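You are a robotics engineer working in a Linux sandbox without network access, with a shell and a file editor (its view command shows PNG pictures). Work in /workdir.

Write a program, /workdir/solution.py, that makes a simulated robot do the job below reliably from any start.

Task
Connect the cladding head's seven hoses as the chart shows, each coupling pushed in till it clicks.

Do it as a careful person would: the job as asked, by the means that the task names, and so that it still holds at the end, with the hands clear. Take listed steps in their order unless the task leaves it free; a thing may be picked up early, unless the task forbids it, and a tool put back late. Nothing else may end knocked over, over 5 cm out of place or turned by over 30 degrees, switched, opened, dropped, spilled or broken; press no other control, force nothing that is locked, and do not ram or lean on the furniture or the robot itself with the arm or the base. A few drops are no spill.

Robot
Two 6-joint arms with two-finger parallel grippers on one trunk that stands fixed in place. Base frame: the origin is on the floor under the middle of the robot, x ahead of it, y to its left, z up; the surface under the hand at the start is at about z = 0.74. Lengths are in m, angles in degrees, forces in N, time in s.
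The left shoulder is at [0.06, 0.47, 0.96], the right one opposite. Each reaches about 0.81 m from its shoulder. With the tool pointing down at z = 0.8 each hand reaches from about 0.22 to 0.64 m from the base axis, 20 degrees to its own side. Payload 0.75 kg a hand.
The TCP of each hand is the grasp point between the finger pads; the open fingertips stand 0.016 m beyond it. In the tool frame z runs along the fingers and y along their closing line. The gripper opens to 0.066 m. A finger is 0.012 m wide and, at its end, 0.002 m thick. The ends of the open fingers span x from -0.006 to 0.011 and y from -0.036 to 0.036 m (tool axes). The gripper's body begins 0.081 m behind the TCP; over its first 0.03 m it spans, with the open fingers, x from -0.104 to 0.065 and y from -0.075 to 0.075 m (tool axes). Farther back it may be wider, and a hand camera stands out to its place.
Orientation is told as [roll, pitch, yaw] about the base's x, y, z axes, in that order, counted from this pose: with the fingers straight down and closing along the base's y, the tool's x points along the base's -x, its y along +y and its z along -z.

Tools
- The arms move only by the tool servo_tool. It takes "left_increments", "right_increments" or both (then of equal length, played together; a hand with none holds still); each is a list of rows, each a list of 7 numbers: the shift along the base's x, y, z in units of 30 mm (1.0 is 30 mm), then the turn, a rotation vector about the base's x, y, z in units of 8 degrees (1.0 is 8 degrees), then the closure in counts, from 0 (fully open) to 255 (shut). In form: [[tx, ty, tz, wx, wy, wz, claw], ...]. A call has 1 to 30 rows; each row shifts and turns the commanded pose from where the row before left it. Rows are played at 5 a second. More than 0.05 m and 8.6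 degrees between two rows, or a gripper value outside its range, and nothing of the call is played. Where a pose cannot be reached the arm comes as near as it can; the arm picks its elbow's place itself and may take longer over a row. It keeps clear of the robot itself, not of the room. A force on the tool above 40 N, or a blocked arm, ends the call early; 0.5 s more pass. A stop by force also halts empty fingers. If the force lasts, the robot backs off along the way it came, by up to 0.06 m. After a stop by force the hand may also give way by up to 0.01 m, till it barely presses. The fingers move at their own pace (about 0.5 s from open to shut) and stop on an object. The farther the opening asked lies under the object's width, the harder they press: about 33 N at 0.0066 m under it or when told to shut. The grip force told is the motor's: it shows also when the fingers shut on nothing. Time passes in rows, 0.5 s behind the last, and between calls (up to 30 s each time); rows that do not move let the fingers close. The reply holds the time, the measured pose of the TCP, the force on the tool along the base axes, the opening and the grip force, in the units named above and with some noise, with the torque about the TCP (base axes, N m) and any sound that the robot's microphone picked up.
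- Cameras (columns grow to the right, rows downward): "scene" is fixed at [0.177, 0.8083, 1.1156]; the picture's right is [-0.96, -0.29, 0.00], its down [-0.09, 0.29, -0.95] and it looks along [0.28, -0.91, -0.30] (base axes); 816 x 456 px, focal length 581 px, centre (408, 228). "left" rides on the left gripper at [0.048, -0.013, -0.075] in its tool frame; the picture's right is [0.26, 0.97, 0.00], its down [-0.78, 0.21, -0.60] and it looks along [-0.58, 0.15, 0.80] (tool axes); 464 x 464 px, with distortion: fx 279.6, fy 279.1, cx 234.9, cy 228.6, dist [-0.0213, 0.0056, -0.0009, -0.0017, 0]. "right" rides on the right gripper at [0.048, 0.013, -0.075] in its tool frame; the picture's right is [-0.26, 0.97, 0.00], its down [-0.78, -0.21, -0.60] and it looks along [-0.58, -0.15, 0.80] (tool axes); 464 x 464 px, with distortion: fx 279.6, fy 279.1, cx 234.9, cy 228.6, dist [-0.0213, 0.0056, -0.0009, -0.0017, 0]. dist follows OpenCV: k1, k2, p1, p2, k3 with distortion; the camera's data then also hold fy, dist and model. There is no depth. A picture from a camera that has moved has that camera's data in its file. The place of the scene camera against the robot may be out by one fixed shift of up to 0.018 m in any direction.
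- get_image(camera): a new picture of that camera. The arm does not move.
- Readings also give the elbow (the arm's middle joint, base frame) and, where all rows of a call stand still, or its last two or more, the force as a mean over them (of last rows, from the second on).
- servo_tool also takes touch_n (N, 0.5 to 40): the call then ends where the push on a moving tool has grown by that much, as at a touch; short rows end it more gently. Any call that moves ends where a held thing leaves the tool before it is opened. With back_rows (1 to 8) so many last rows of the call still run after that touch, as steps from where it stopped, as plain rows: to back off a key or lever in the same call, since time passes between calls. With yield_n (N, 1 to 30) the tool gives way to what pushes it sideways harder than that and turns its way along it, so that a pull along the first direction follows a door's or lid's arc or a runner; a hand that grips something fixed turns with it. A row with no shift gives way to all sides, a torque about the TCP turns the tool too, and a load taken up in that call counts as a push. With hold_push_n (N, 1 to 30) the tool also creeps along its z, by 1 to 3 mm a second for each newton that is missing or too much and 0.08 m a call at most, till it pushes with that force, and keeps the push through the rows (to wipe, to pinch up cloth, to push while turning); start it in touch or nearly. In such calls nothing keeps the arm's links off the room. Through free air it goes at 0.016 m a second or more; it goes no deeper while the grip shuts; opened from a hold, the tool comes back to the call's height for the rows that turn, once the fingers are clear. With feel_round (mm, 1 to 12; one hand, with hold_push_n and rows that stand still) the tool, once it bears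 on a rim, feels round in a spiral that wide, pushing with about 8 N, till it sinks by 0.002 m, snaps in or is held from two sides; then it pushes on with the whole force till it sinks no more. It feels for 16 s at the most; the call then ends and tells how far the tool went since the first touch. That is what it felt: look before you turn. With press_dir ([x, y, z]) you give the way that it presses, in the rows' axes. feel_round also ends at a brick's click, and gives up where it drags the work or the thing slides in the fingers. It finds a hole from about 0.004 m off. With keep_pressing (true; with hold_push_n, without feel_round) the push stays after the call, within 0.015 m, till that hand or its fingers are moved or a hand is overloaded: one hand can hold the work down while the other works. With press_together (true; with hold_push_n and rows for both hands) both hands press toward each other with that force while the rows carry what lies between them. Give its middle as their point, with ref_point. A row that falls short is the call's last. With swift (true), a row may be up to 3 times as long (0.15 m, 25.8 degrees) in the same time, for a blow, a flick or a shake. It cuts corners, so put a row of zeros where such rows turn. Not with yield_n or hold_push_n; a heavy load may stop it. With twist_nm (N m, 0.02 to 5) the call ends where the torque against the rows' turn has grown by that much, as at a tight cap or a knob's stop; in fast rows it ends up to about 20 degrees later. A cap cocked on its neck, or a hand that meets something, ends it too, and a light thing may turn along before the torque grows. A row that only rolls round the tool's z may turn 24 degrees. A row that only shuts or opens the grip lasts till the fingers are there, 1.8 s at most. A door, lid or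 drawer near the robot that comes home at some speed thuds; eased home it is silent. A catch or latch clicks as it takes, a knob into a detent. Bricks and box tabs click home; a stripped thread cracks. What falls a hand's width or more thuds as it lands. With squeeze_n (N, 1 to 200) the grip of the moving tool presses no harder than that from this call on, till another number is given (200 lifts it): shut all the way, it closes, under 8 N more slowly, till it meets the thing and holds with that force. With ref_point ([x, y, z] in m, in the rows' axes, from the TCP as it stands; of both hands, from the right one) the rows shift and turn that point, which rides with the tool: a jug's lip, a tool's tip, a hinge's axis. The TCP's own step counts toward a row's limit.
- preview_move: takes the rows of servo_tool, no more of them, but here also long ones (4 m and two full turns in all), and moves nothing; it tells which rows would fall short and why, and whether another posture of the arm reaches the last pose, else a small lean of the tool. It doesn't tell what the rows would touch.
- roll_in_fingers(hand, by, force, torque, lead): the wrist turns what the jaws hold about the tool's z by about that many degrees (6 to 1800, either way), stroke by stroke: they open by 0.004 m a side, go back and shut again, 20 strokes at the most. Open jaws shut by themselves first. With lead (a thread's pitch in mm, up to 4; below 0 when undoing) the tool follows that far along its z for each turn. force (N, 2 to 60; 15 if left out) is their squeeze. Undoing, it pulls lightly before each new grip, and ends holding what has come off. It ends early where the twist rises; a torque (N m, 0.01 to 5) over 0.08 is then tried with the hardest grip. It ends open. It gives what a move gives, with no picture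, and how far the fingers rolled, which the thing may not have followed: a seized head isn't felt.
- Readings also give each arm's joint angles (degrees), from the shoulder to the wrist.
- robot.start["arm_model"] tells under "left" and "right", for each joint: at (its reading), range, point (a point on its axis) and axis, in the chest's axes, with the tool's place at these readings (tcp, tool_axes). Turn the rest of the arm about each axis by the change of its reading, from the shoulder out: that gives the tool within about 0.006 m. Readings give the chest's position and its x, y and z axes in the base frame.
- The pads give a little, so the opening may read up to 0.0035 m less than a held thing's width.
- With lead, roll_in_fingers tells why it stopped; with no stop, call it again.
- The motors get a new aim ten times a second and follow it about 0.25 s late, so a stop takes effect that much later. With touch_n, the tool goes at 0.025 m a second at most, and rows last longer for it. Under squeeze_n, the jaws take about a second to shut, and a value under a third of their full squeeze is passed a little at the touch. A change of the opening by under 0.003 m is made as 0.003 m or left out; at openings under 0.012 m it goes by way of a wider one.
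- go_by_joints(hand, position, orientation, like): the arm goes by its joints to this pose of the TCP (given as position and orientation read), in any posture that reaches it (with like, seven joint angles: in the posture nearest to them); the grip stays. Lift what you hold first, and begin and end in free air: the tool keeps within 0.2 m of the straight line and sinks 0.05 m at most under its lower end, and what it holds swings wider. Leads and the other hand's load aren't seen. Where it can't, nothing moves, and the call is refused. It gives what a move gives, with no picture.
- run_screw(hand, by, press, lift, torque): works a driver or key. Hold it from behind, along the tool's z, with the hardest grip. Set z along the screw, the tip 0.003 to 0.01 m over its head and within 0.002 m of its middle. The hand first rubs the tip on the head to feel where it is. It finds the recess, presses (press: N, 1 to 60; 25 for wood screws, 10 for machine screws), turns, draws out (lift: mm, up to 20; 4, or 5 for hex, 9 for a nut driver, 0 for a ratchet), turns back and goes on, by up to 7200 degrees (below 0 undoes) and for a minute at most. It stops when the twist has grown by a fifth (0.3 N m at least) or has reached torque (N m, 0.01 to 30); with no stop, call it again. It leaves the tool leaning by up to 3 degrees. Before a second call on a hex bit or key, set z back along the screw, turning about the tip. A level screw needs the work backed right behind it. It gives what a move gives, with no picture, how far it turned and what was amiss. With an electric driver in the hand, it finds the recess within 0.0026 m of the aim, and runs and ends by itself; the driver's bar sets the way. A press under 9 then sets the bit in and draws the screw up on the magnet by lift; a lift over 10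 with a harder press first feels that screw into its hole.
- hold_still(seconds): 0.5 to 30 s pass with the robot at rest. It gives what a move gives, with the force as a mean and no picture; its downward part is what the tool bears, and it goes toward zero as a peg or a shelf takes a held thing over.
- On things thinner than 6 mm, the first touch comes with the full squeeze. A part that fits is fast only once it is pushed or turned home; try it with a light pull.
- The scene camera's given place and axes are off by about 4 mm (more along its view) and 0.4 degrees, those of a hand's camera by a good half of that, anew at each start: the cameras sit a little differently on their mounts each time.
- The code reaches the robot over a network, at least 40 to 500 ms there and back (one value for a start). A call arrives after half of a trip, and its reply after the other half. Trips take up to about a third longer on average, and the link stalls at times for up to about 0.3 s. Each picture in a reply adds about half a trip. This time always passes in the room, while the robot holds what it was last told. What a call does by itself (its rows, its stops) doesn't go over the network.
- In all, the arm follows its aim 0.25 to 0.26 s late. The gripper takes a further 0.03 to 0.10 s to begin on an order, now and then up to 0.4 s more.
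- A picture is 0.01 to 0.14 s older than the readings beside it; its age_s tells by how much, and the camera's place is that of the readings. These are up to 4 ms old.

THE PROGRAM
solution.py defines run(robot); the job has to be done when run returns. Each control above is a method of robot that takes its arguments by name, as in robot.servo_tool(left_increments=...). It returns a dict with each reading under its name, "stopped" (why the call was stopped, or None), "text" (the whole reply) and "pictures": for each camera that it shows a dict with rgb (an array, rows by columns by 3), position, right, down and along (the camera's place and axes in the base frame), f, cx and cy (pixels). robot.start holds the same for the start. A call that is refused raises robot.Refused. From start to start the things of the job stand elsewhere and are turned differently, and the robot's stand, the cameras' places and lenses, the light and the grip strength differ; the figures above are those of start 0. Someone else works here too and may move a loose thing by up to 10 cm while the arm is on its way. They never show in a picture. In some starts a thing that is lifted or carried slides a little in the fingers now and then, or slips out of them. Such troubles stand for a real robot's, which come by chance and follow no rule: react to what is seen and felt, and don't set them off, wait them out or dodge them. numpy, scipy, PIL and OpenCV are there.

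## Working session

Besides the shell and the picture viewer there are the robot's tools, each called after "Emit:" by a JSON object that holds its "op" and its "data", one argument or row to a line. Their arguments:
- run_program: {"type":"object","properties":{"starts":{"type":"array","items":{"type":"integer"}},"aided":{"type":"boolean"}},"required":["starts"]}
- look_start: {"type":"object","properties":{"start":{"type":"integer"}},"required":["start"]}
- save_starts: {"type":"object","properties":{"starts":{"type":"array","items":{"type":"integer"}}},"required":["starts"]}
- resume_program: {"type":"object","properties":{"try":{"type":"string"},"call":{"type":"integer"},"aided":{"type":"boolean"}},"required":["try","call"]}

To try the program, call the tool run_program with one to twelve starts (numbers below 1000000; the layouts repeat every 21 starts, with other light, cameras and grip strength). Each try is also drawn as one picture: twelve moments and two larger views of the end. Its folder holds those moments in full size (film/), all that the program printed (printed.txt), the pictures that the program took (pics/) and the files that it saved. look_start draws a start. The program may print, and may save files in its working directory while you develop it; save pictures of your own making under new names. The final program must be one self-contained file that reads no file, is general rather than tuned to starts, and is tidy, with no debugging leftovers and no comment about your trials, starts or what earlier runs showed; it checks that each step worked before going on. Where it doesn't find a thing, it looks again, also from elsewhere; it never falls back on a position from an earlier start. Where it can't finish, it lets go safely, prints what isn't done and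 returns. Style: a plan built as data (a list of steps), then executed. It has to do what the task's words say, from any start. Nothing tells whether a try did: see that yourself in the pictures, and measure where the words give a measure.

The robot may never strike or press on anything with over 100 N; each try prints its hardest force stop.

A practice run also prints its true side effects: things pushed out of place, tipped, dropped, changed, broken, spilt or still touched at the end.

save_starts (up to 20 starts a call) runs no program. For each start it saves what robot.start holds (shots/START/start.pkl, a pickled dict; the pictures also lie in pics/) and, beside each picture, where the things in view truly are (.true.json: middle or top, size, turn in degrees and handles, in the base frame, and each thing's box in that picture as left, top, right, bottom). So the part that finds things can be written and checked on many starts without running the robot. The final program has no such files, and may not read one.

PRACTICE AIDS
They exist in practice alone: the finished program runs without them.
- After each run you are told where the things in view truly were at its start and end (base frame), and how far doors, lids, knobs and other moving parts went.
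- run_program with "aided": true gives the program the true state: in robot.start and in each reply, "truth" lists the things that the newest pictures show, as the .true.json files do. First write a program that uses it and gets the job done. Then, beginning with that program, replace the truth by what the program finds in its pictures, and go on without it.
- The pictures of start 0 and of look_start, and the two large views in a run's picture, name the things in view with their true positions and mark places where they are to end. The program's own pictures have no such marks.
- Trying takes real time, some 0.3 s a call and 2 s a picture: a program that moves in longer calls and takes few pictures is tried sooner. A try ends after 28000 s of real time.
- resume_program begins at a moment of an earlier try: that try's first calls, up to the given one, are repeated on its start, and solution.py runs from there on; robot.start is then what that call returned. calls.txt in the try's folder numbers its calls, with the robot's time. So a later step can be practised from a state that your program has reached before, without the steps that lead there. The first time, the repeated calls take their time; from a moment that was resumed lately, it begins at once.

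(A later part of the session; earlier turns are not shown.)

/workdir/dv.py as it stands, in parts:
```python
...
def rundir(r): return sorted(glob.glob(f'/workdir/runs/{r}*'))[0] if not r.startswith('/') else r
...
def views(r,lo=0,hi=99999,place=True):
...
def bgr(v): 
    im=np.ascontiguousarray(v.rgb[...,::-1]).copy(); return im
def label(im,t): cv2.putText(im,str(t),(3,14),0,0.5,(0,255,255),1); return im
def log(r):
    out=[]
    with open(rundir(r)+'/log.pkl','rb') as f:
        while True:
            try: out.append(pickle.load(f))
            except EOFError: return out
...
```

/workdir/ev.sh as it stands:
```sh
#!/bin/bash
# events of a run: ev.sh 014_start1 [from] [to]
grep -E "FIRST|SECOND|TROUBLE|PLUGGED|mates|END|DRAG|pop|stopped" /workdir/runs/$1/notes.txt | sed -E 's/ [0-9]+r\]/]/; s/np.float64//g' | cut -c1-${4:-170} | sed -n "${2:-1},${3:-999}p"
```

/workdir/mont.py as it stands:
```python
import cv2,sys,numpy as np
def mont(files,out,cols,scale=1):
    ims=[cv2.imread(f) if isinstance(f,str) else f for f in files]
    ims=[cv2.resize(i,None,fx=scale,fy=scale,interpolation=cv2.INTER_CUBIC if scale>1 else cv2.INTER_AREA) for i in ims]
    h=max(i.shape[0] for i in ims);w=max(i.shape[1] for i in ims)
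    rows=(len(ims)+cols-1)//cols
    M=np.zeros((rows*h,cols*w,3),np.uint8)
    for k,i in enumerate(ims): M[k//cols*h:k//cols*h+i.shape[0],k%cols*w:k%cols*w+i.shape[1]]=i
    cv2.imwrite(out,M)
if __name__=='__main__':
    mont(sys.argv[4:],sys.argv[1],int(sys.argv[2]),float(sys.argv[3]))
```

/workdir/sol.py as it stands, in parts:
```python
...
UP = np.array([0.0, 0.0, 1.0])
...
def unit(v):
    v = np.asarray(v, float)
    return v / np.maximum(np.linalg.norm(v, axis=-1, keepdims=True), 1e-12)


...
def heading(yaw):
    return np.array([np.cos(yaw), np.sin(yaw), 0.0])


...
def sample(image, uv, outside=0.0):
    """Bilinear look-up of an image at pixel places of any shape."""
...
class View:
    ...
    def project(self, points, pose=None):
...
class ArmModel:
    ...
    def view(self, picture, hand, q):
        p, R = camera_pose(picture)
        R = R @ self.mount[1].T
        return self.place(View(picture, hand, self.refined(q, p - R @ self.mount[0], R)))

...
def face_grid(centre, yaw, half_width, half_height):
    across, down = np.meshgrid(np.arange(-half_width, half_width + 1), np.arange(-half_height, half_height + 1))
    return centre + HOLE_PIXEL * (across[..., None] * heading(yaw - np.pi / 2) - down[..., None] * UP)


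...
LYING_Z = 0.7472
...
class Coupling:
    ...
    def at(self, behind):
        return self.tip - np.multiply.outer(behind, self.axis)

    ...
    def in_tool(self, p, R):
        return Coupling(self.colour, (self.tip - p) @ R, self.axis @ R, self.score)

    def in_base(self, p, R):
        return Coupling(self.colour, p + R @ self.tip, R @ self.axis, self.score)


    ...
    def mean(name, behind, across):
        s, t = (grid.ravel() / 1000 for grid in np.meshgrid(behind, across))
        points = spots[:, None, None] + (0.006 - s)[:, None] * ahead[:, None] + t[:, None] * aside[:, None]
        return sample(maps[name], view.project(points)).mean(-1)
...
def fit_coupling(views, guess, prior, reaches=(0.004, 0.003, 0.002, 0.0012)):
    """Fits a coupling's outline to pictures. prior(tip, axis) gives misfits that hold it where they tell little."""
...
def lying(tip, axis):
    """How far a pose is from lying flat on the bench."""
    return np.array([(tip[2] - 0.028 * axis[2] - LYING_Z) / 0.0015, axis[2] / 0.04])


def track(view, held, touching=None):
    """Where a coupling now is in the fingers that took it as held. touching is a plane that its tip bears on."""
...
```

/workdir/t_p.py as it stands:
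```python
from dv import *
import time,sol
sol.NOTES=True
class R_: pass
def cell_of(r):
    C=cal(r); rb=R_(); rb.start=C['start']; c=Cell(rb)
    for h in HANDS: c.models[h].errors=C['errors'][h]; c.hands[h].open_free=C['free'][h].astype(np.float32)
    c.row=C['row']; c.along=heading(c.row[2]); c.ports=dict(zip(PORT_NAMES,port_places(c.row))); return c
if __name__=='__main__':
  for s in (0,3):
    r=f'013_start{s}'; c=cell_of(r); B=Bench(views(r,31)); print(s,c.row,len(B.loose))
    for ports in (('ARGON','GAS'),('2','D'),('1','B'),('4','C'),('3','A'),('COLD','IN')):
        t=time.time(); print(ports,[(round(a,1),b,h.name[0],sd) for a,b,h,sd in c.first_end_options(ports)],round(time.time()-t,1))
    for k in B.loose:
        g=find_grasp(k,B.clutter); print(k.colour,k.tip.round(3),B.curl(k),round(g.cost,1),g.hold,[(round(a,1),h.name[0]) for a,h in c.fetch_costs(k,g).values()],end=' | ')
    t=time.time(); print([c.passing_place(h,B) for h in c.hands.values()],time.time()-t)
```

View /workdir/tmp/a.png

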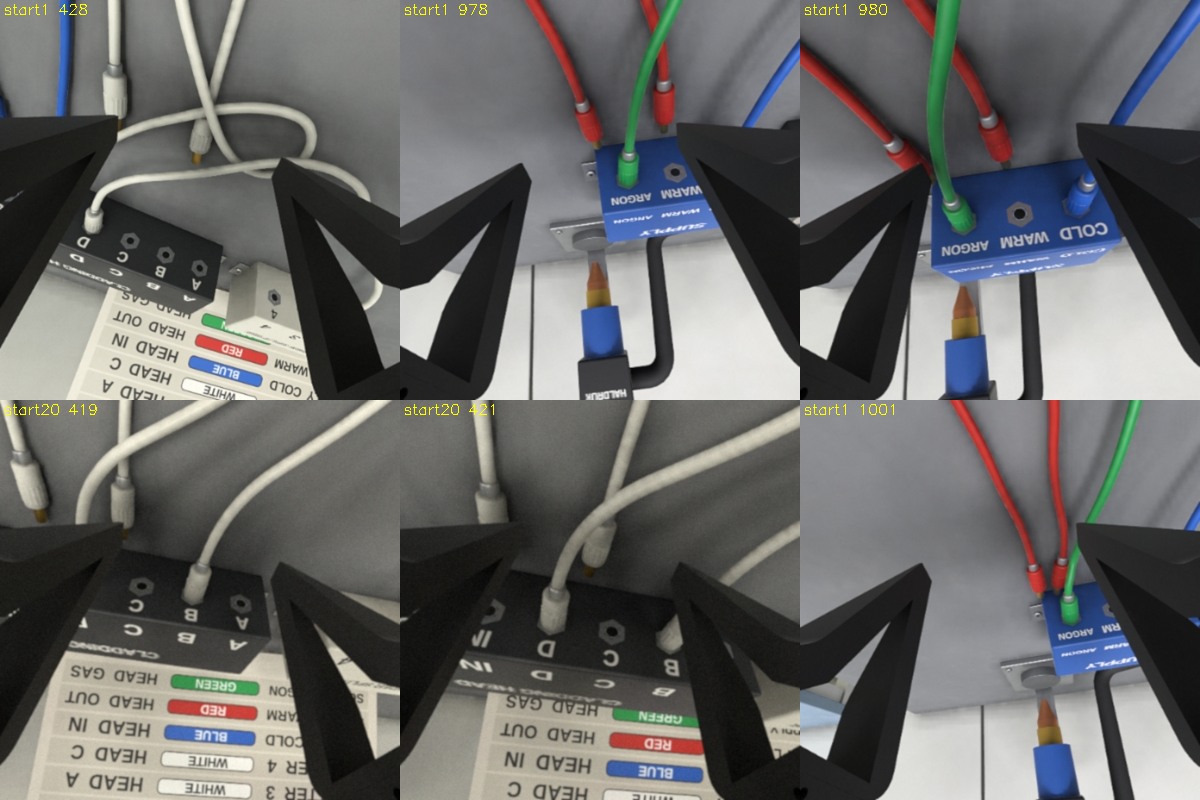

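```bash
cd /workdir && python3 - <<'EOF'
from dv import *
ims=[]
for v in views('014_start1',207,246):
    ims.append(label(cv2.resize(bgr(v)[70:370,90:390],(400,400),interpolation=cv2.INTER_CUBIC),v.n))
    print(v.n,[ (t['centre'],t['yaw'],t['tilt']) for t in v.truth if 'coupling' in t['name']][:3])
print(len(ims)); ims+= [0*ims[0]]*2
cv2.imwrite('tmp/a.png',np.vstack([np.hstack(ims[:4]),np.hstack(ims[4:8])]))
EOF
```

```text
208 [([0.386, 0.388, 0.749], 138.0, 97), ([0.414, 0.352, 0.747], 102.0, 90), ([0.501, 0.239, 0.747], -101.0, 90)]
210 [([0.386, 0.388, 0.749], 138.0, 97), ([0.414, 0.352, 0.747], 102.0, 90), ([0.501, 0.239, 0.747], -101.0, 90)]
216 [([0.387, 0.388, 0.749], 137.0, 97), ([0.414, 0.352, 0.747], 101.0, 90), ([0.501, 0.239, 0.747], -101.0, 90)]
223 [([0.483, 0.0, 0.781], 91.0, 89), ([0.264, -0.018, 0.748], -67.0, 80), ([0.501, 0.239, 0.747], -101.0, 90)]
226 [([0.499, 0.001, 0.781], 91.0, 88), ([0.264, -0.018, 0.748], -67.0, 80), ([0.501, 0.239, 0.747], -101.0, 90)]
238 [([0.519, 0.0, 0.781], 91.0, 89), ([0.265, -0.02, 0.748], -71.0, 85), ([0.501, 0.239, 0.747], -101.0, 90)]
246 [([0.496, -0.033, 0.747], 57.0, 90), ([0.271, -0.019, 0.747], -64.0, 90), ([0.501, 0.239, 0.747], -101.0, 90)]
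7
```

View /workdir/tmp/a.png

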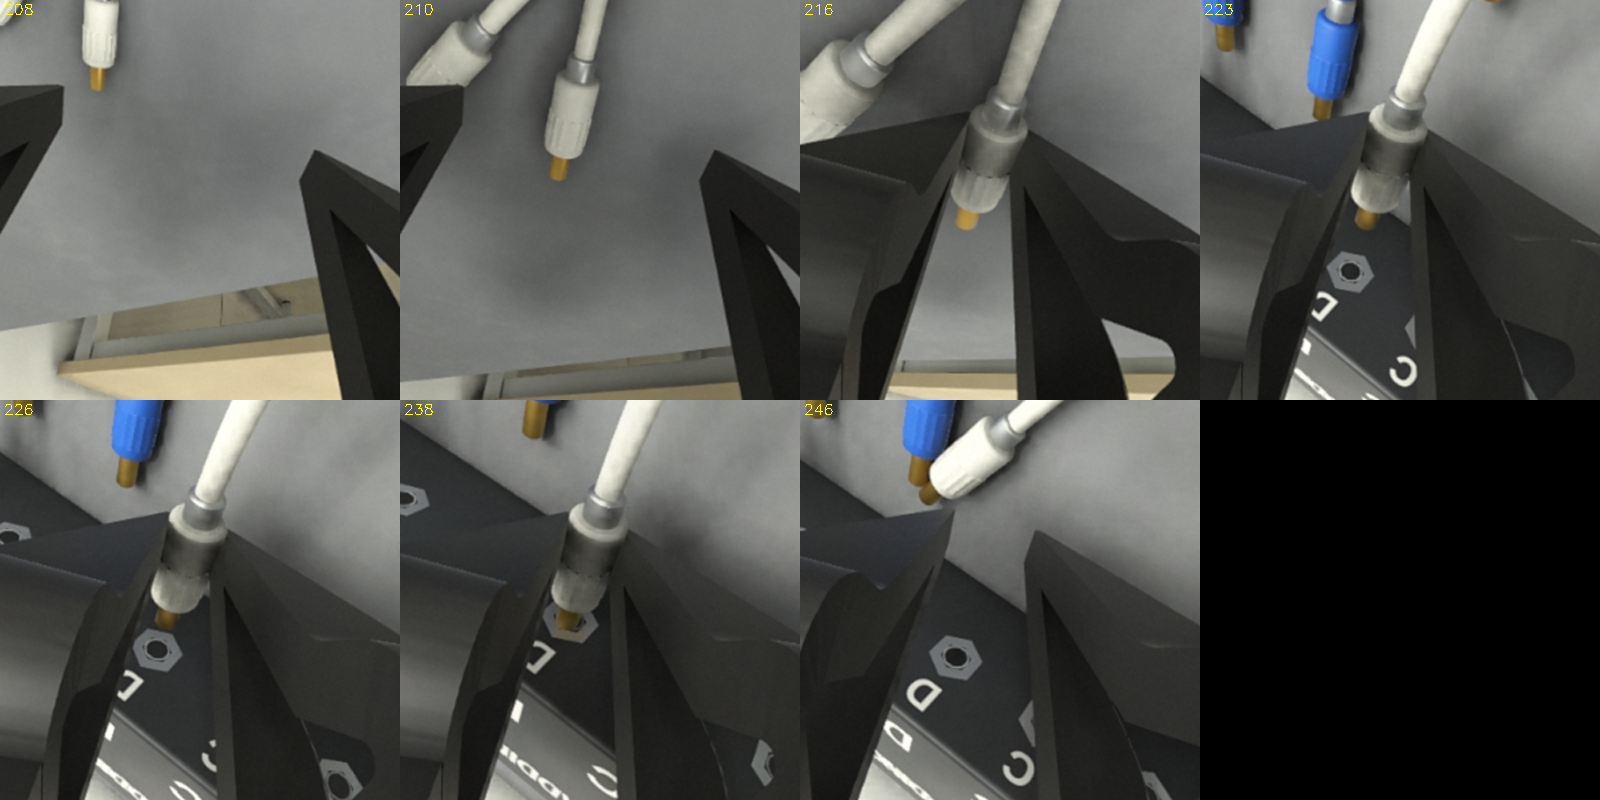

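```bash
cd /workdir && cat > t_ent.py <<'EOF'
import re,sys,glob,numpy as np
out=[]
for r in sys.argv[1:]:
    seq=[]
    for l in open(sorted(glob.glob(f'/workdir/runs/{r}*'))[0]+'/notes.txt'):
        if ' front ' in l: seq=[]
        m=re.search(r' in \[([^\]]*)\] \[([^\]]*)\]',l)
        if m: seq.append((float(m[1].split()[0]),-float(m[2].split()[0])))
        m=re.search(r'entered\? (\S+) score (\S+) feel (\w+)',l)
        if m: out.append([float(m[1]),m[3][0],r[4:],l.split()[0][1:],' '.join(f'{a:.1f}:{b:.0f}' for a,b in seq),None])
        m=re.search(r'regrip \[[^\]]*\] (\S+)',l)
        if m and out[-1][-1] is None: out[-1][-1]=m[1]
out.sort()
for o in out:
    if o[0]<7.6: print(*o)
print(len(out),np.percentile([o[0] for o in out],[25,50,75,100]))
EOF
python3 t_ent.py 014_start1 014_start2 014_start15 014_start20
```

```text
-2.6 F start2 466 -2.9:10 -2.9:10 -2.7:16 None
-0.9 F start1 113 -0.9:5 -0.8:7 -0.9:9 -0.7:14 None
-0.7 T start20 496  None
-0.0 F start2 149 0.4:12 None
0.1 F start20 467 0.3:10 None
0.2 F start2 164 0.2:12 None
0.3 F start2 285 0.8:12 None
0.4 F start1 286 0.4:10 None
0.7 F start20 482 0.4:10 None
1.0 F start1 95 0.8:11 None
1.8 F start20 514 1.4:9 2.1:12 None
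2.2 F start1 625 2.4:7 2.6:12 None
2.5 F start2 390 2.7:9 None
5.6 F start1 239 5.4:6 5.4:8 5.4:12 5.5:12 5.5:12 5.4:12 5.6:12 0.0
5.8 F start20 1414 6.1:4 5.9:9 6.1:14 0.0
6.2 F start2 1269 3.6:2 5.8:9 6.1:13 6.4:12 6.2:17 0.0
6.2 T start20 528  0.005
7.1 T start2 178  0.0044
7.4 T start1 126  0.0047
63 [6.2  8.5  8.85 9.9 ]
```

```bash
cd /workdir && cat > t_held.py <<'EOF'
from dv import *
import re,sys
def vec(s): return np.array([float(x) for x in s.split()])
def cases(r):
    out=[]
    for l in open(rundir(r)+'/notes.txt'):
        n=int(l[1:].split()[0])
        m=re.search(r'take (\w+) (\w+) \[([^\]]*)\] (\S+) slope (\S+) score (\S+)',l)
        if m: out.append(dict(r=r,hand=m[1],colour=m[2],tip=vec(m[3]),yaw=float(m[4]),slope=float(m[5]),take=n,lines=[],ent=[]))
        m=re.search(r'held (\S+) \[([^\]]*)\] \[([^\]]*)\] (\S+)',l)
        if m: out[-1].update(n=n,htip=vec(m[2])/1000,haxis=vec(m[3]),score=float(m[4]))
        m=re.search(r'line (\w+) \S+ moved \[([^\]]*)\]',l)
        if m: out[-1]['lines'].append((n,vec(m[2])/1000)); out[-1]['port']=m[1]
        m=re.search(r'entered\? (\S+)',l)
        if m: out[-1]['ent'].append(float(m[1]))
    return [o for o in out if 'n' in o]
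def truth_of(v,c):
    T=[t for t in v.truth or [] if 'coupling' in t['name']]
    if not T: return None
    t=min(T,key=lambda t:np.linalg.norm(t['centre']-c.at(0.021)))
    if np.linalg.norm(t['centre']-c.at(0.021))>0.012: return None
    a=heading(np.radians(t['yaw']+90)); a*=np.sign(a@c.axis); return np.array(t['centre']),a,t['tilt']
if __name__=='__main__':
  for r in sys.argv[1:]:
    for o in cases(r):
        if not o['lines']: continue
        E=[]
        for n,mv in o['lines'][:2]:
            v=views(r,n,n)[0]; c=Coupling('white',o['htip']+mv,unit(o['haxis'])).in_base(*v.tool); t=truth_of(v,c)
            if t: E.append((c.at(0.021)-t[0])*1000); ray=unit(c.at(0.021)-v.p)
        if E: e=np.mean(E,0); print(r[4:],o['n'],o['hand'][0],o['colour'][0],'slope',o['slope'],'z',round(o['tip'][2],4),'y',o['htip'][1]*1000,'err',e.round(1),'los',(e@ray).round(1),o['ent'])
EOF
python3 t_held.py 014_start1 014_start2 014_start15 014_start20
```

```text
start1 269 l w slope -0.02 z 0.7484 y 0.2 err [9.6 0.5 2.3] los 5.3 [0.4, 8.3]
start1 380 l w slope -0.01 z 0.746 y 0.6 err [11.8  1.2 -0.6] los 8.2 [9.6]
start1 480 l w slope -0.01 z 0.747 y 0.5 err [10.8  0.5  0.2] los 7.4 [8.3]
start1 550 l w slope -0.01 z 0.7462 y 0.6 err [10.8  0.3  0.4] los 7.3 [9.0]
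start1 607 l w slope 0.05 z 0.7498 y 0.1 err [10.4  0.9  1.7] los 7.2 [2.2, 8.3]
start1 682 l w slope -0.06 z 0.7442 y 0.8 err [10.7 -0.   0.4] los 6.9 [8.1]
start1 764 l w slope -0.17 z 0.7456 y 0.4 err [11.1  0.5  0.1] los 7.9 [8.9]
start1 820 l w slope -0.11 z 0.7446 y 0.5 err [11.   0.8 -0.3] los 8.3 [8.7]
start1 874 r b slope -0.0 z 0.7467 y 0.3 err [10.1 -0.4  0.6] los 7.0 [8.5]
start1 931 r b slope -0.01 z 0.7461 y 0.4 err [10.5 -0.3 -0. ] los 7.3 [9.8]
start2 212 l w slope -0.0 z 0.7466 y -1.8 err [ 3.5 -2.3 -0.2] los 2.4 [8.6]
start2 269 l w slope 0.01 z 0.7488 y -0.8 err [ 2.6 -1.6  2.2] los -0.0 [0.3, 8.8]
start2 373 l w slope 0.01 z 0.7459 y -1.2 err [ 3.6 -1.4 -0.5] los 2.7 [2.5, 8.5]
start2 448 l w slope 0.1 z 0.7519 y 1.2 err [ 0.4 -1.7  0. ] los 0.3 [-2.6, 9.5]
start2 1044 r b slope 0.01 z 0.7456 y 0.7 err [ 3.4 -1.7 -0.8] los 3.2 [9.2]
start2 1101 l b slope -0.0 z 0.7472 y -1.5 err [ 2.6 -1.1 -0.1] los 2.0 [8.8]
start15 210 l w slope -0.01 z 0.7455 y -1.5 err [ 1.1 -3.9 -1. ] los 1.0 [8.5]
start15 305 l w slope 0.02 z 0.7451 y -1.0 err [ 1.4 -3.7 -1.3] los 2.8 [8.9]
start15 384 l w slope 0.05 z 0.7493 y -1.1 err [ 0.9 -3.2  0.2] los 0.1 [7.7]
start15 440 l w slope 0.0 z 0.7447 y -0.6 err [ 1.4 -3.3 -1.3] los 1.8 [8.5]
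start15 494 l w slope 0.0 z 0.7448 y -0.9 err [ 0.7 -3.4 -1. ] los 1.9 [8.3]
start15 575 l w slope 0.02 z 0.7447 y -1.1 err [ 2.8 -3.6 -2.5] los 3.3 [8.6]
start15 656 l w slope -0.0 z 0.7437 y -0.8 err [ 4.8 -2.9 -1.9] los 4.2 [7.9]
start15 713 l w slope -0.0 z 0.7455 y -0.9 err [ 1.1 -3.5 -1. ] los 1.1 [7.8]
start15 767 r b slope 0.02 z 0.7459 y -1.4 err [ 2.3 -4.2 -3.3] los 3.7 [9.9]
start15 821 r b slope 0.0 z 0.7451 y -0.2 err [ 0.7 -4.3 -0.8] los 1.5 [9.3]
start20 189 l w slope -0.02 z 0.7469 y 0.3 err [3.6 4.3 0.5] los 2.0 [9.2]
start20 258 l w slope -0.02 z 0.7467 y 0.2 err [0.3 4.1 0.9] los 0.1 [8.8]
start20 313 l w slope -0.03 z 0.7467 y 0.1 err [3.3 4.5 0.3] los 2.5 [8.5]
start20 370 l w slope -0.01 z 0.7466 y -0.1 err [-0.3  4.   0.9] los -0.4 [8.8]
start20 450 l w slope -0.01 z 0.7475 y 0.5 err [1.7 3.7 1.1] los 1.0 [0.1, 0.7, -0.7, 1.8, 6.2]
start20 579 l w slope 0.01 z 0.7462 y 0.6 err [ 1.7  4.4 -0. ] los 1.7 [8.7]
start20 661 l w slope -0.02 z 0.7459 y -0.1 err [0.8 3.8 1.1] los 0.3 [8.9]
start20 718 l w slope -0.02 z 0.746 y 0.2 err [1.8 4.  0.9] los 1.1 [8.5]
start20 771 r b slope -0.01 z 0.7461 y 0.9 err [ 4.1  4.1 -0.3] los 4.1 [8.0]
```

```bash
cd /workdir && awk -F'[][ ]' '$2>=450 && $2<=530' runs/014_start20/notes.txt | sed -E 's/ [0-9]+s [0-9]+r\]/]/; s/np.float64//g' | cut -c1-250; python3 - <<'EOF'
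from t_held import *
ims=[]
for v in views('014_start20',455,530):
    ims.append(label(cv2.resize(bgr(v)[150:290,170:290],(180,210),interpolation=cv2.INTER_CUBIC),v.n))
    print(v.n,[ (t['centre'],t['yaw'],t['tilt']) for t in v.truth if 'coupling' in t['name'] and t['centre'][2]>0.76 and abs(t['centre'][1]-0.08)<0.02])
ims+= [0*ims[0]]*16
cv2.imwrite('tmp/a.png',np.vstack([np.hstack(ims[:8]),np.hstack(ims[8:16])]))
EOF
```

```text
[450]    held 0.0126 [-28.1   0.5  22.7] [-0.931  0.018  0.364] 0.51
[457]    line C 0.028 moved [-0.2 -0.  -0.2] -0.6 score 0.53 hole [ 0.2 -0.1  0.3]
[460]    line C 0.013 moved [-0.1 -0.  -0.2] -0.5 score 0.47 hole [ 0.1 -0.3  0.1]
[463]    front [-0.4 -0.2 -0.1] [-2.3  1.5 -0.4]
[465]       in [ 0.3 -0.8 -0.3] [-10.4   6.9   2.3]
[467]    entered? 0.1 score 0.48 feel False eased [-3.   3.2  1.3]
[472]    line C 0.028 moved [-0.1  0.  -0.5] -0.5 score 0.56 hole [ 0.2 -0.   0.3]
[475]    line C 0.013 moved [-0.1  0.  -0.2] -0.3 score 0.53 hole [0.3 0.1 0.5]
[478]    front [-1.9  1.8 -0.6] [-2.1  1.8  0.2]
[480]       in [ 0.4 -0.8 -0.4] [-9.8  4.8  3. ]
[482]    entered? 0.7 score 0.5 feel False eased [-5.   4.7  3.1]
[487]    line C 0.028 moved [-0.4  0.  -1. ] -1.5 score 0.57 hole [0.1 0.  0.3]
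[490]    line C 0.013 moved [-0.5  0.  -0.9] -1.8 score 0.48 hole [0.  0.1 0.1]
[493]    front [-0.6  0.  -0.8] [-2.2  3.4  0.2]
[494]    >> None ['the left tool went since the first touch: [0.0008, 0.0034, -0.0051]']
[496]    entered? -0.7 score 0.5 feel True eased [-15.2   3.4   0.8]
[503]    line C 0.028 moved [ 0.3 -0.  -0.7] -0.5 score 0.56 hole [ 0.3 -0.1  0.5]
[506]    line C 0.013 moved [ 0.5  0.  -0.7] 0.0 score 0.49 hole [ 0.2 -0.   0.3]
[509]    front [-1.3  0.5 -0.1] [-3.5  2.5 -0.6]
[511]       in [ 1.4 -0.3  0.3] [-8.6  6.5  3.5]
[512]       in [ 2.1 -0.5 -1.3] [-11.6   6.1   3.7]
[514]    entered? 1.8 score 0.62 feel False eased [-4.4  4.3  1.7]
[519]    line C 0.028 moved [-0.7 -0.  -1.3] -3.0 score 0.72 hole [0.1 0.2 0.1]
[522]    line C 0.013 moved [-0.7  0.  -1.4] -3.3 score 0.55 hole [0.2 0.  0.3]
[525]    front [-0.9 -0.3 -0.2] [-2.8  2.5  0.1]
[526]    >> stopped in row 5 (left hand): it sank and bears again, or is held from two sides; the commanded pose is now the measured one ['the left tool went since the first touch: [0.0066, 0.0002, -0.0011]', 'stopped in row 5 (left hand): it sank an
[528]    entered? 6.2 score 0.47 feel True eased [5.7 3.8 6.8]
457 [([0.491, 0.089, 0.776], -91.0, 91)]
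460 [([0.507, 0.088, 0.777], -91.0, 90)]
466 [([0.52, 0.087, 0.777], -90.0, 90)]
472 [([0.491, 0.088, 0.78], -90.0, 91)]
475 [([0.506, 0.087, 0.777], -91.0, 90)]
481 [([0.52, 0.088, 0.777], -90.0, 90)]
487 [([0.491, 0.087, 0.782], -91.0, 92)]
490 [([0.506, 0.088, 0.776], -91.0, 90)]
495 [([0.519, 0.088, 0.769], -93.0, 88)]
503 [([0.49, 0.089, 0.782], -91.0, 90)]
506 [([0.506, 0.088, 0.778], -91.0, 89)]
513 [([0.52, 0.088, 0.777], -90.0, 93)]
519 [([0.49, 0.086, 0.781], -91.0, 94)]
522 [([0.505, 0.087, 0.776], -91.0, 91)]
527 [([0.525, 0.088, 0.776], -91.0, 97)]
```

View /workdir/tmp/a.png

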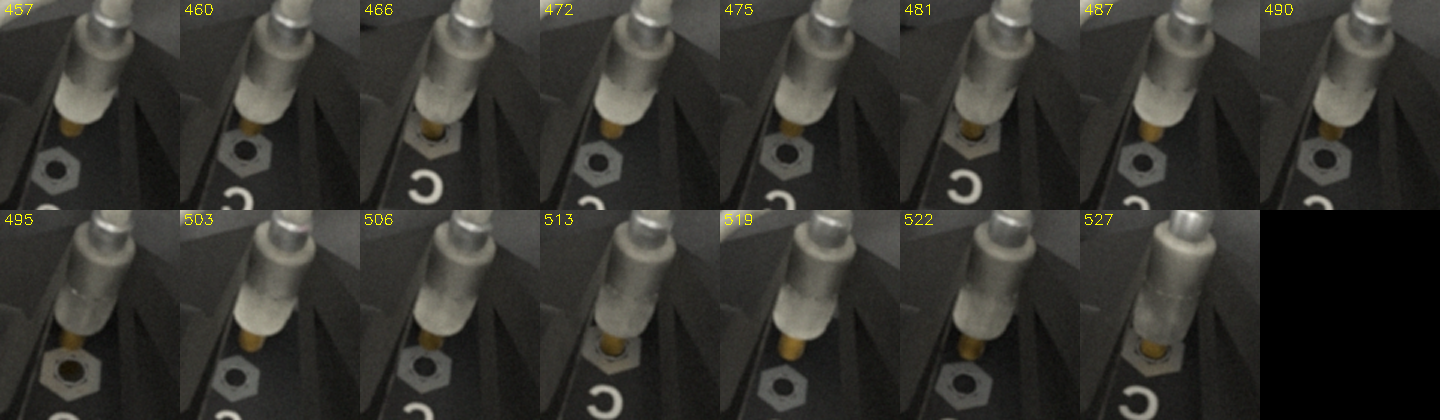

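```bash
cd /workdir && python3 - <<'EOF'
from t_p import *
ims=[]
for r,n in (('2',465),('1',112),('2',148),('2',163),('2',284),('1',285),('1',94),('1',624),('2',389),('20',466),('20',481),('20',513),('20',1413),('1',238)):
    c=cell_of('014_start'+r); v=views('014_start'+r,n,n)[0]
    port=min(c.ports.values(),key=lambda p:np.linalg.norm(p-v.tool[0]))
    g=face_grid(port,c.row[2],100,100); g=port+(g-port)*0.25
    im=np.clip(sample(bgr(v).astype(np.float32),v.project(g))*1.5,0,255).astype(np.uint8)
    cv2.circle(im,(100,100),27,(0,255,0),1); ims.append(label(im,f'{r}:{n} {v.hand[0]}'))
cv2.imwrite('tmp/a.png',np.vstack([np.hstack(ims[:7]),np.hstack(ims[7:14])]))
EOF
```

```text
(no output)
```

View /workdir/tmp/a.png

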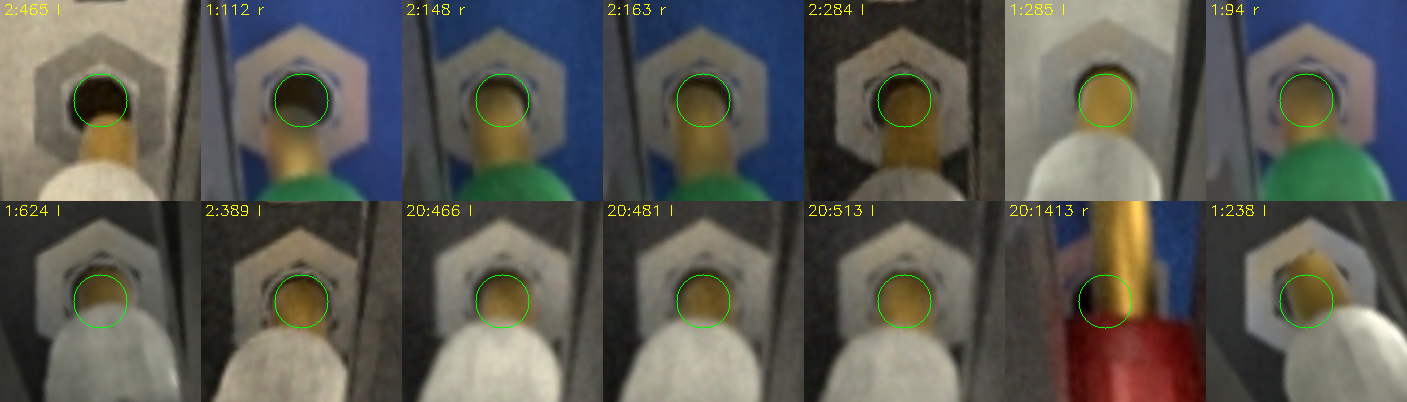

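```bash
cd /workdir && cat > t_held2.py <<'EOF'
from t_held import *
res={}
def held_from(view,coupling,sz=0.0004):
    p,R=view.tool
    axis=unit(coupling.axis-R[:,1]*(coupling.axis@R[:,1]))
    between=Coupling(coupling.colour,coupling.tip-R[:,1]*((coupling.tip-p)@R[:,1]),axis)
    return fit_coupling([view],between,lambda tip,axis:np.array([(tip-0.028*axis-between.at(0.028))[2]/sz,(axis-between.axis)[2]/0.012])).in_tool(p,R)
for r in sys.argv[1:]:
    for o in cases(r):
        if not o['lines']: continue
        V=views(r,o['take']-2,o['take']); hv=views(r,o['n'],o['n'])[0]
        c0=Coupling(o['colour'],o['tip'],unit(heading(np.radians(o['yaw']))+UP*o['slope']))
        free=fit_coupling(V,c0,lambda t,a:0.3*lying(t,a))
        flat=abs(free.axis[2])<0.07 and abs(free.at(0.028)[2]-LYING_Z)<0.0035
        variants={'now':free,'flat':fit_coupling(V,free,lambda t,a:5*lying(t,a)) if flat else free,'mid':fit_coupling(V,free,lambda t,a:1.5*lying(t,a)) if flat else free}
        L=[views(r,n,n)[0] for n,_ in o['lines'][:2]]
        for k,c in variants.items():
            h=held_from(hv,c); E=[]
            for v in L:
                now=track(v,h).in_base(*v.tool); t=truth_of(v,now)
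                if t:
                    tilt=np.radians(t[2]-90)
                    E.append(np.r_[(now.at(0.021)-t[0])*1000,np.degrees(np.arcsin(now.axis[2])),t[2]-90,flat])
            if E: res.setdefault(k,{}).setdefault(r,[]).append(np.mean(E,0))
for k,R_ in res.items():
    print(k)
    for r,E in R_.items():
        E=np.array(E); F=E[E[:,5]>0]; print('  ',r,len(F),'mean',F[:,:3].mean(0).round(1),'sd',F[:,:3].std(0).round(2),'slope',F[:,3].mean().round(1),'true',np.abs(F[:,4]).mean().round(1),'| nonflat z',E[E[:,5]==0][:,2].round(1))
EOF
python3 t_held2.py 014_start1 014_start2 014_start15 014_start20; python3 - <<'EOF'
from dv import *
for r in ('014_start1','014_start2','014_start15','014_start20'):
    print([(n,rep.get('heard')) for n,name,kw,rep in log(r) if name!='servo_tool' and rep.get('heard')], set(rep.get('heard') for n,name,kw,rep in log(r)))
print([rep for n,name,kw,rep in log(r) if name!='servo_tool'][0])
EOF
```

```text
now
   014_start1 8 mean [10.6  0.4  0. ] sd [0.63 0.38 0.94] slope 0.8 true 0.6 | nonflat z [-0.1 -0.2]
   014_start2 5 mean [ 3.1 -1.7 -0.5] sd [0.42 0.36 0.34] slope 0.9 true 1.1 | nonflat z [1.7]
   014_start15 10 mean [ 1.7 -3.7 -1.8] sd [1.22 0.43 1.05] slope 0.5 true 1.4 | nonflat z []
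   014_start20 9 mean [1.9 4.1 0.2] sd [1.42 0.26 0.51] slope 0.5 true 0.3 | nonflat z []
flat
   014_start1 8 mean [10.5  0.4  0.1] sd [0.61 0.44 0.55] slope 0.4 true 0.6 | nonflat z [-0.1 -0.2]
   014_start2 6 mean [ 3.6 -1.6 -1.3] sd [1.55 0.34 2.25] slope 0.4 true 12.4 | nonflat z [1.7]
   014_start15 10 mean [ 0.1 -3.7 -0.2] sd [0.67 0.37 0.35] slope -0.9 true 1.4 | nonflat z []
   014_start20 10 mean [ 2.4  4.1 -0.3] sd [2.4  0.23 2.16] slope -0.1 true 7.7 | nonflat z []
mid
   014_start1 8 mean [10.6  0.4  0. ] sd [0.55 0.38 0.71] slope 0.8 true 0.6 | nonflat z [-0.1 -0.2]
   014_start2 5 mean [ 3.  -1.6 -0.4] sd [0.25 0.35 0.18] slope 0.9 true 1.1 | nonflat z [1.7]
   014_start15 10 mean [ 0.7 -3.7 -0.9] sd [0.71 0.37 0.49] slope -0.4 true 1.4 | nonflat z []
   014_start20 9 mean [1.8 4.1 0.3] sd [1.42 0.25 0.45] slope 0.5 true 0.3 | nonflat z []
[] {None, 'snap'}
[] {None, 'snap'}
[] {None, 'snap'}
[] {None, 'thud', 'snap', 'thud, thud'}
{'stopped': None, 'text': 'taken', 'taken': ''}
```

```bash
cd /workdir && grep -h "gauge" runs/01[0-4]*/notes.txt | cut -c1-200 | head -20; grep -c . runs/014_start15/notes.txt; awk -F'[][ ]' '$2>=283 && $2<=300' runs/014_start15/notes.txt | cut -c1-200| head -5; ./ev.sh 014_start15 1 999 150 | grep -B1 -A1 TROUBLE
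```

```text
[30 36s 33r] gauge 14 [6, 6] seen 14 holes 42 bad [0.3093 0.552  0.717 ] row [0.5399 0.3742 0.0101] ['B', 'D', 'A', 'C']
[30 34s 32r] gauge 14 [7, 6] seen 14 holes 42 bad [0.2108 0.6177 1.0341] row [ 0.5467  0.2651 -0.0089] ['B', 'D', 'A', 'C']
[30 40s 37r] gauge 14 [7, 6] seen 14 holes 41 bad [ 0.2915  0.615  23.1294] row [ 0.5453  0.2675 -0.0059] ['B', 'D', 'A', 'C']
[30 35s 33r] gauge 14 [6, 6] seen 14 holes 41 bad [0.317  0.6027 2.2672] row [0.54   0.3742 0.0093] ['B', 'D', 'A', 'C']
[30 40s 33r] gauge 14 [7, 6] seen 14 holes 42 bad [0.3292 0.7079 1.1767] row [ 0.5457  0.2676 -0.0059] ['B', 'D', 'A', 'C']
[30 35s 32r] gauge 14 [6, 6] seen 14 holes 40 bad [0.3045 0.4977 0.7914] row [0.5398 0.3742 0.0089] ['B', 'D', 'A', 'C']
[30 40s 38r] gauge 14 [7, 6] seen 14 holes 42 bad [0.2847 0.6412 0.9653] row [ 0.5452  0.2678 -0.0054] ['B', 'D', 'A', 'C']
[30 43s 39r] gauge 14 [6, 6] seen 14 holes 42 bad [0.4515 0.7836 1.4149] row [0.5369 0.326  0.0129] ['B', 'D', 'A', 'C']
[30 38s 35r] gauge 14 [6, 6] seen 14 holes 33 bad [0.312  0.7265 1.487 ] row [ 0.5491  0.414  -0.0104] ['B', 'D', 'A', 'C']
[30 36s 38r] gauge 14 [7, 6] seen 14 holes 42 bad [0.3204 0.6173 0.9454] row [ 0.5503  0.3153 -0.0122] ['B', 'D', 'A', 'C']
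[30 45s 36r] gauge 14 [7, 6] seen 14 holes 39 bad [0.2273 0.5335 0.9289] row [ 0.5406  0.2722 -0.0002] ['B', 'D', 'A', 'C']
[30 38s 35r] gauge 14 [6, 6] seen 14 holes 40 bad [0.3221 0.7475 1.6391] row [0.5377 0.3271 0.0145] ['B', 'D', 'A', 'C']
[30 35s 43r] gauge 14 [6, 6] seen 14 holes 39 bad [0.492  0.9934 1.7529] row [ 0.5503  0.3206 -0.0008] ['B', 'D', 'A', 'C']
[30 35s 45r] gauge 14 [5, 6] seen 14 holes 36 bad [ 0.3228  0.9875 27.0966] row [ 0.5417  0.3163 -0.0053] ['B', 'D', 'A', 'C']
[30 35s 40r] gauge 14 [6, 6] seen 14 holes 36 bad [0.327  0.5566 0.761 ] row [ 0.5435  0.4181 -0.0021] ['B', 'D', 'A', 'C']
[30 37s 44r] gauge 14 [6, 6] seen 14 holes 41 bad [0.2886 0.5848 1.0152] row [0.5398 0.3748 0.0101] ['B', 'D', 'A', 'C']
397
[294 314s 381r] SURVEY [271, 273, 275, 277, 279, 281, 284, 286, 288, 290, 292, 294]
[294 314s 384r] mates [([0.323, 0.071, 0.747], np.float64(30.2), np.float64(7.1)), ([0.385, 0.264, 0.747], np.float64(92.5), 40.0)] 7
[294 314s 384r] SECOND white D left giver left cost 3.1 at [0.3226 0.0712 0.7469] -90 dy -0.187
[299 324s 390r] take left white [0.3208 0.0701 0.7451] -91 slope 0.02 score 0.91 Grasp(hold=0.03, left=np.float64(0.015), right=np.float64(0.015), cost=np.float64(0.0))
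[186 204s]    >> stopped in row 3 (left hand): the held thing left the tool; the commanded pose is now the measured one ['stopped in row 3 (left hand)
[186 204s] TROUBLE the coupling slipped out of the fingers
[199 216s] FIRST white 2 left side -1 curl -1 giver left cost 3.1 at [0.5051 0.2629 0.7467] of 8
--
[267 291s]    >> stopped in row 3 (left hand): the held thing left the tool; the commanded pose is now the measured one ['stopped in row 3 (left hand)
[267 291s] TROUBLE the coupling slipped out of the fingers
[294 314s] mates [([0.323, 0.071, 0.747], (30.2), (7.1)), ([0.385, 0.264, 0.747], (92.5), 40.0)] 7
```

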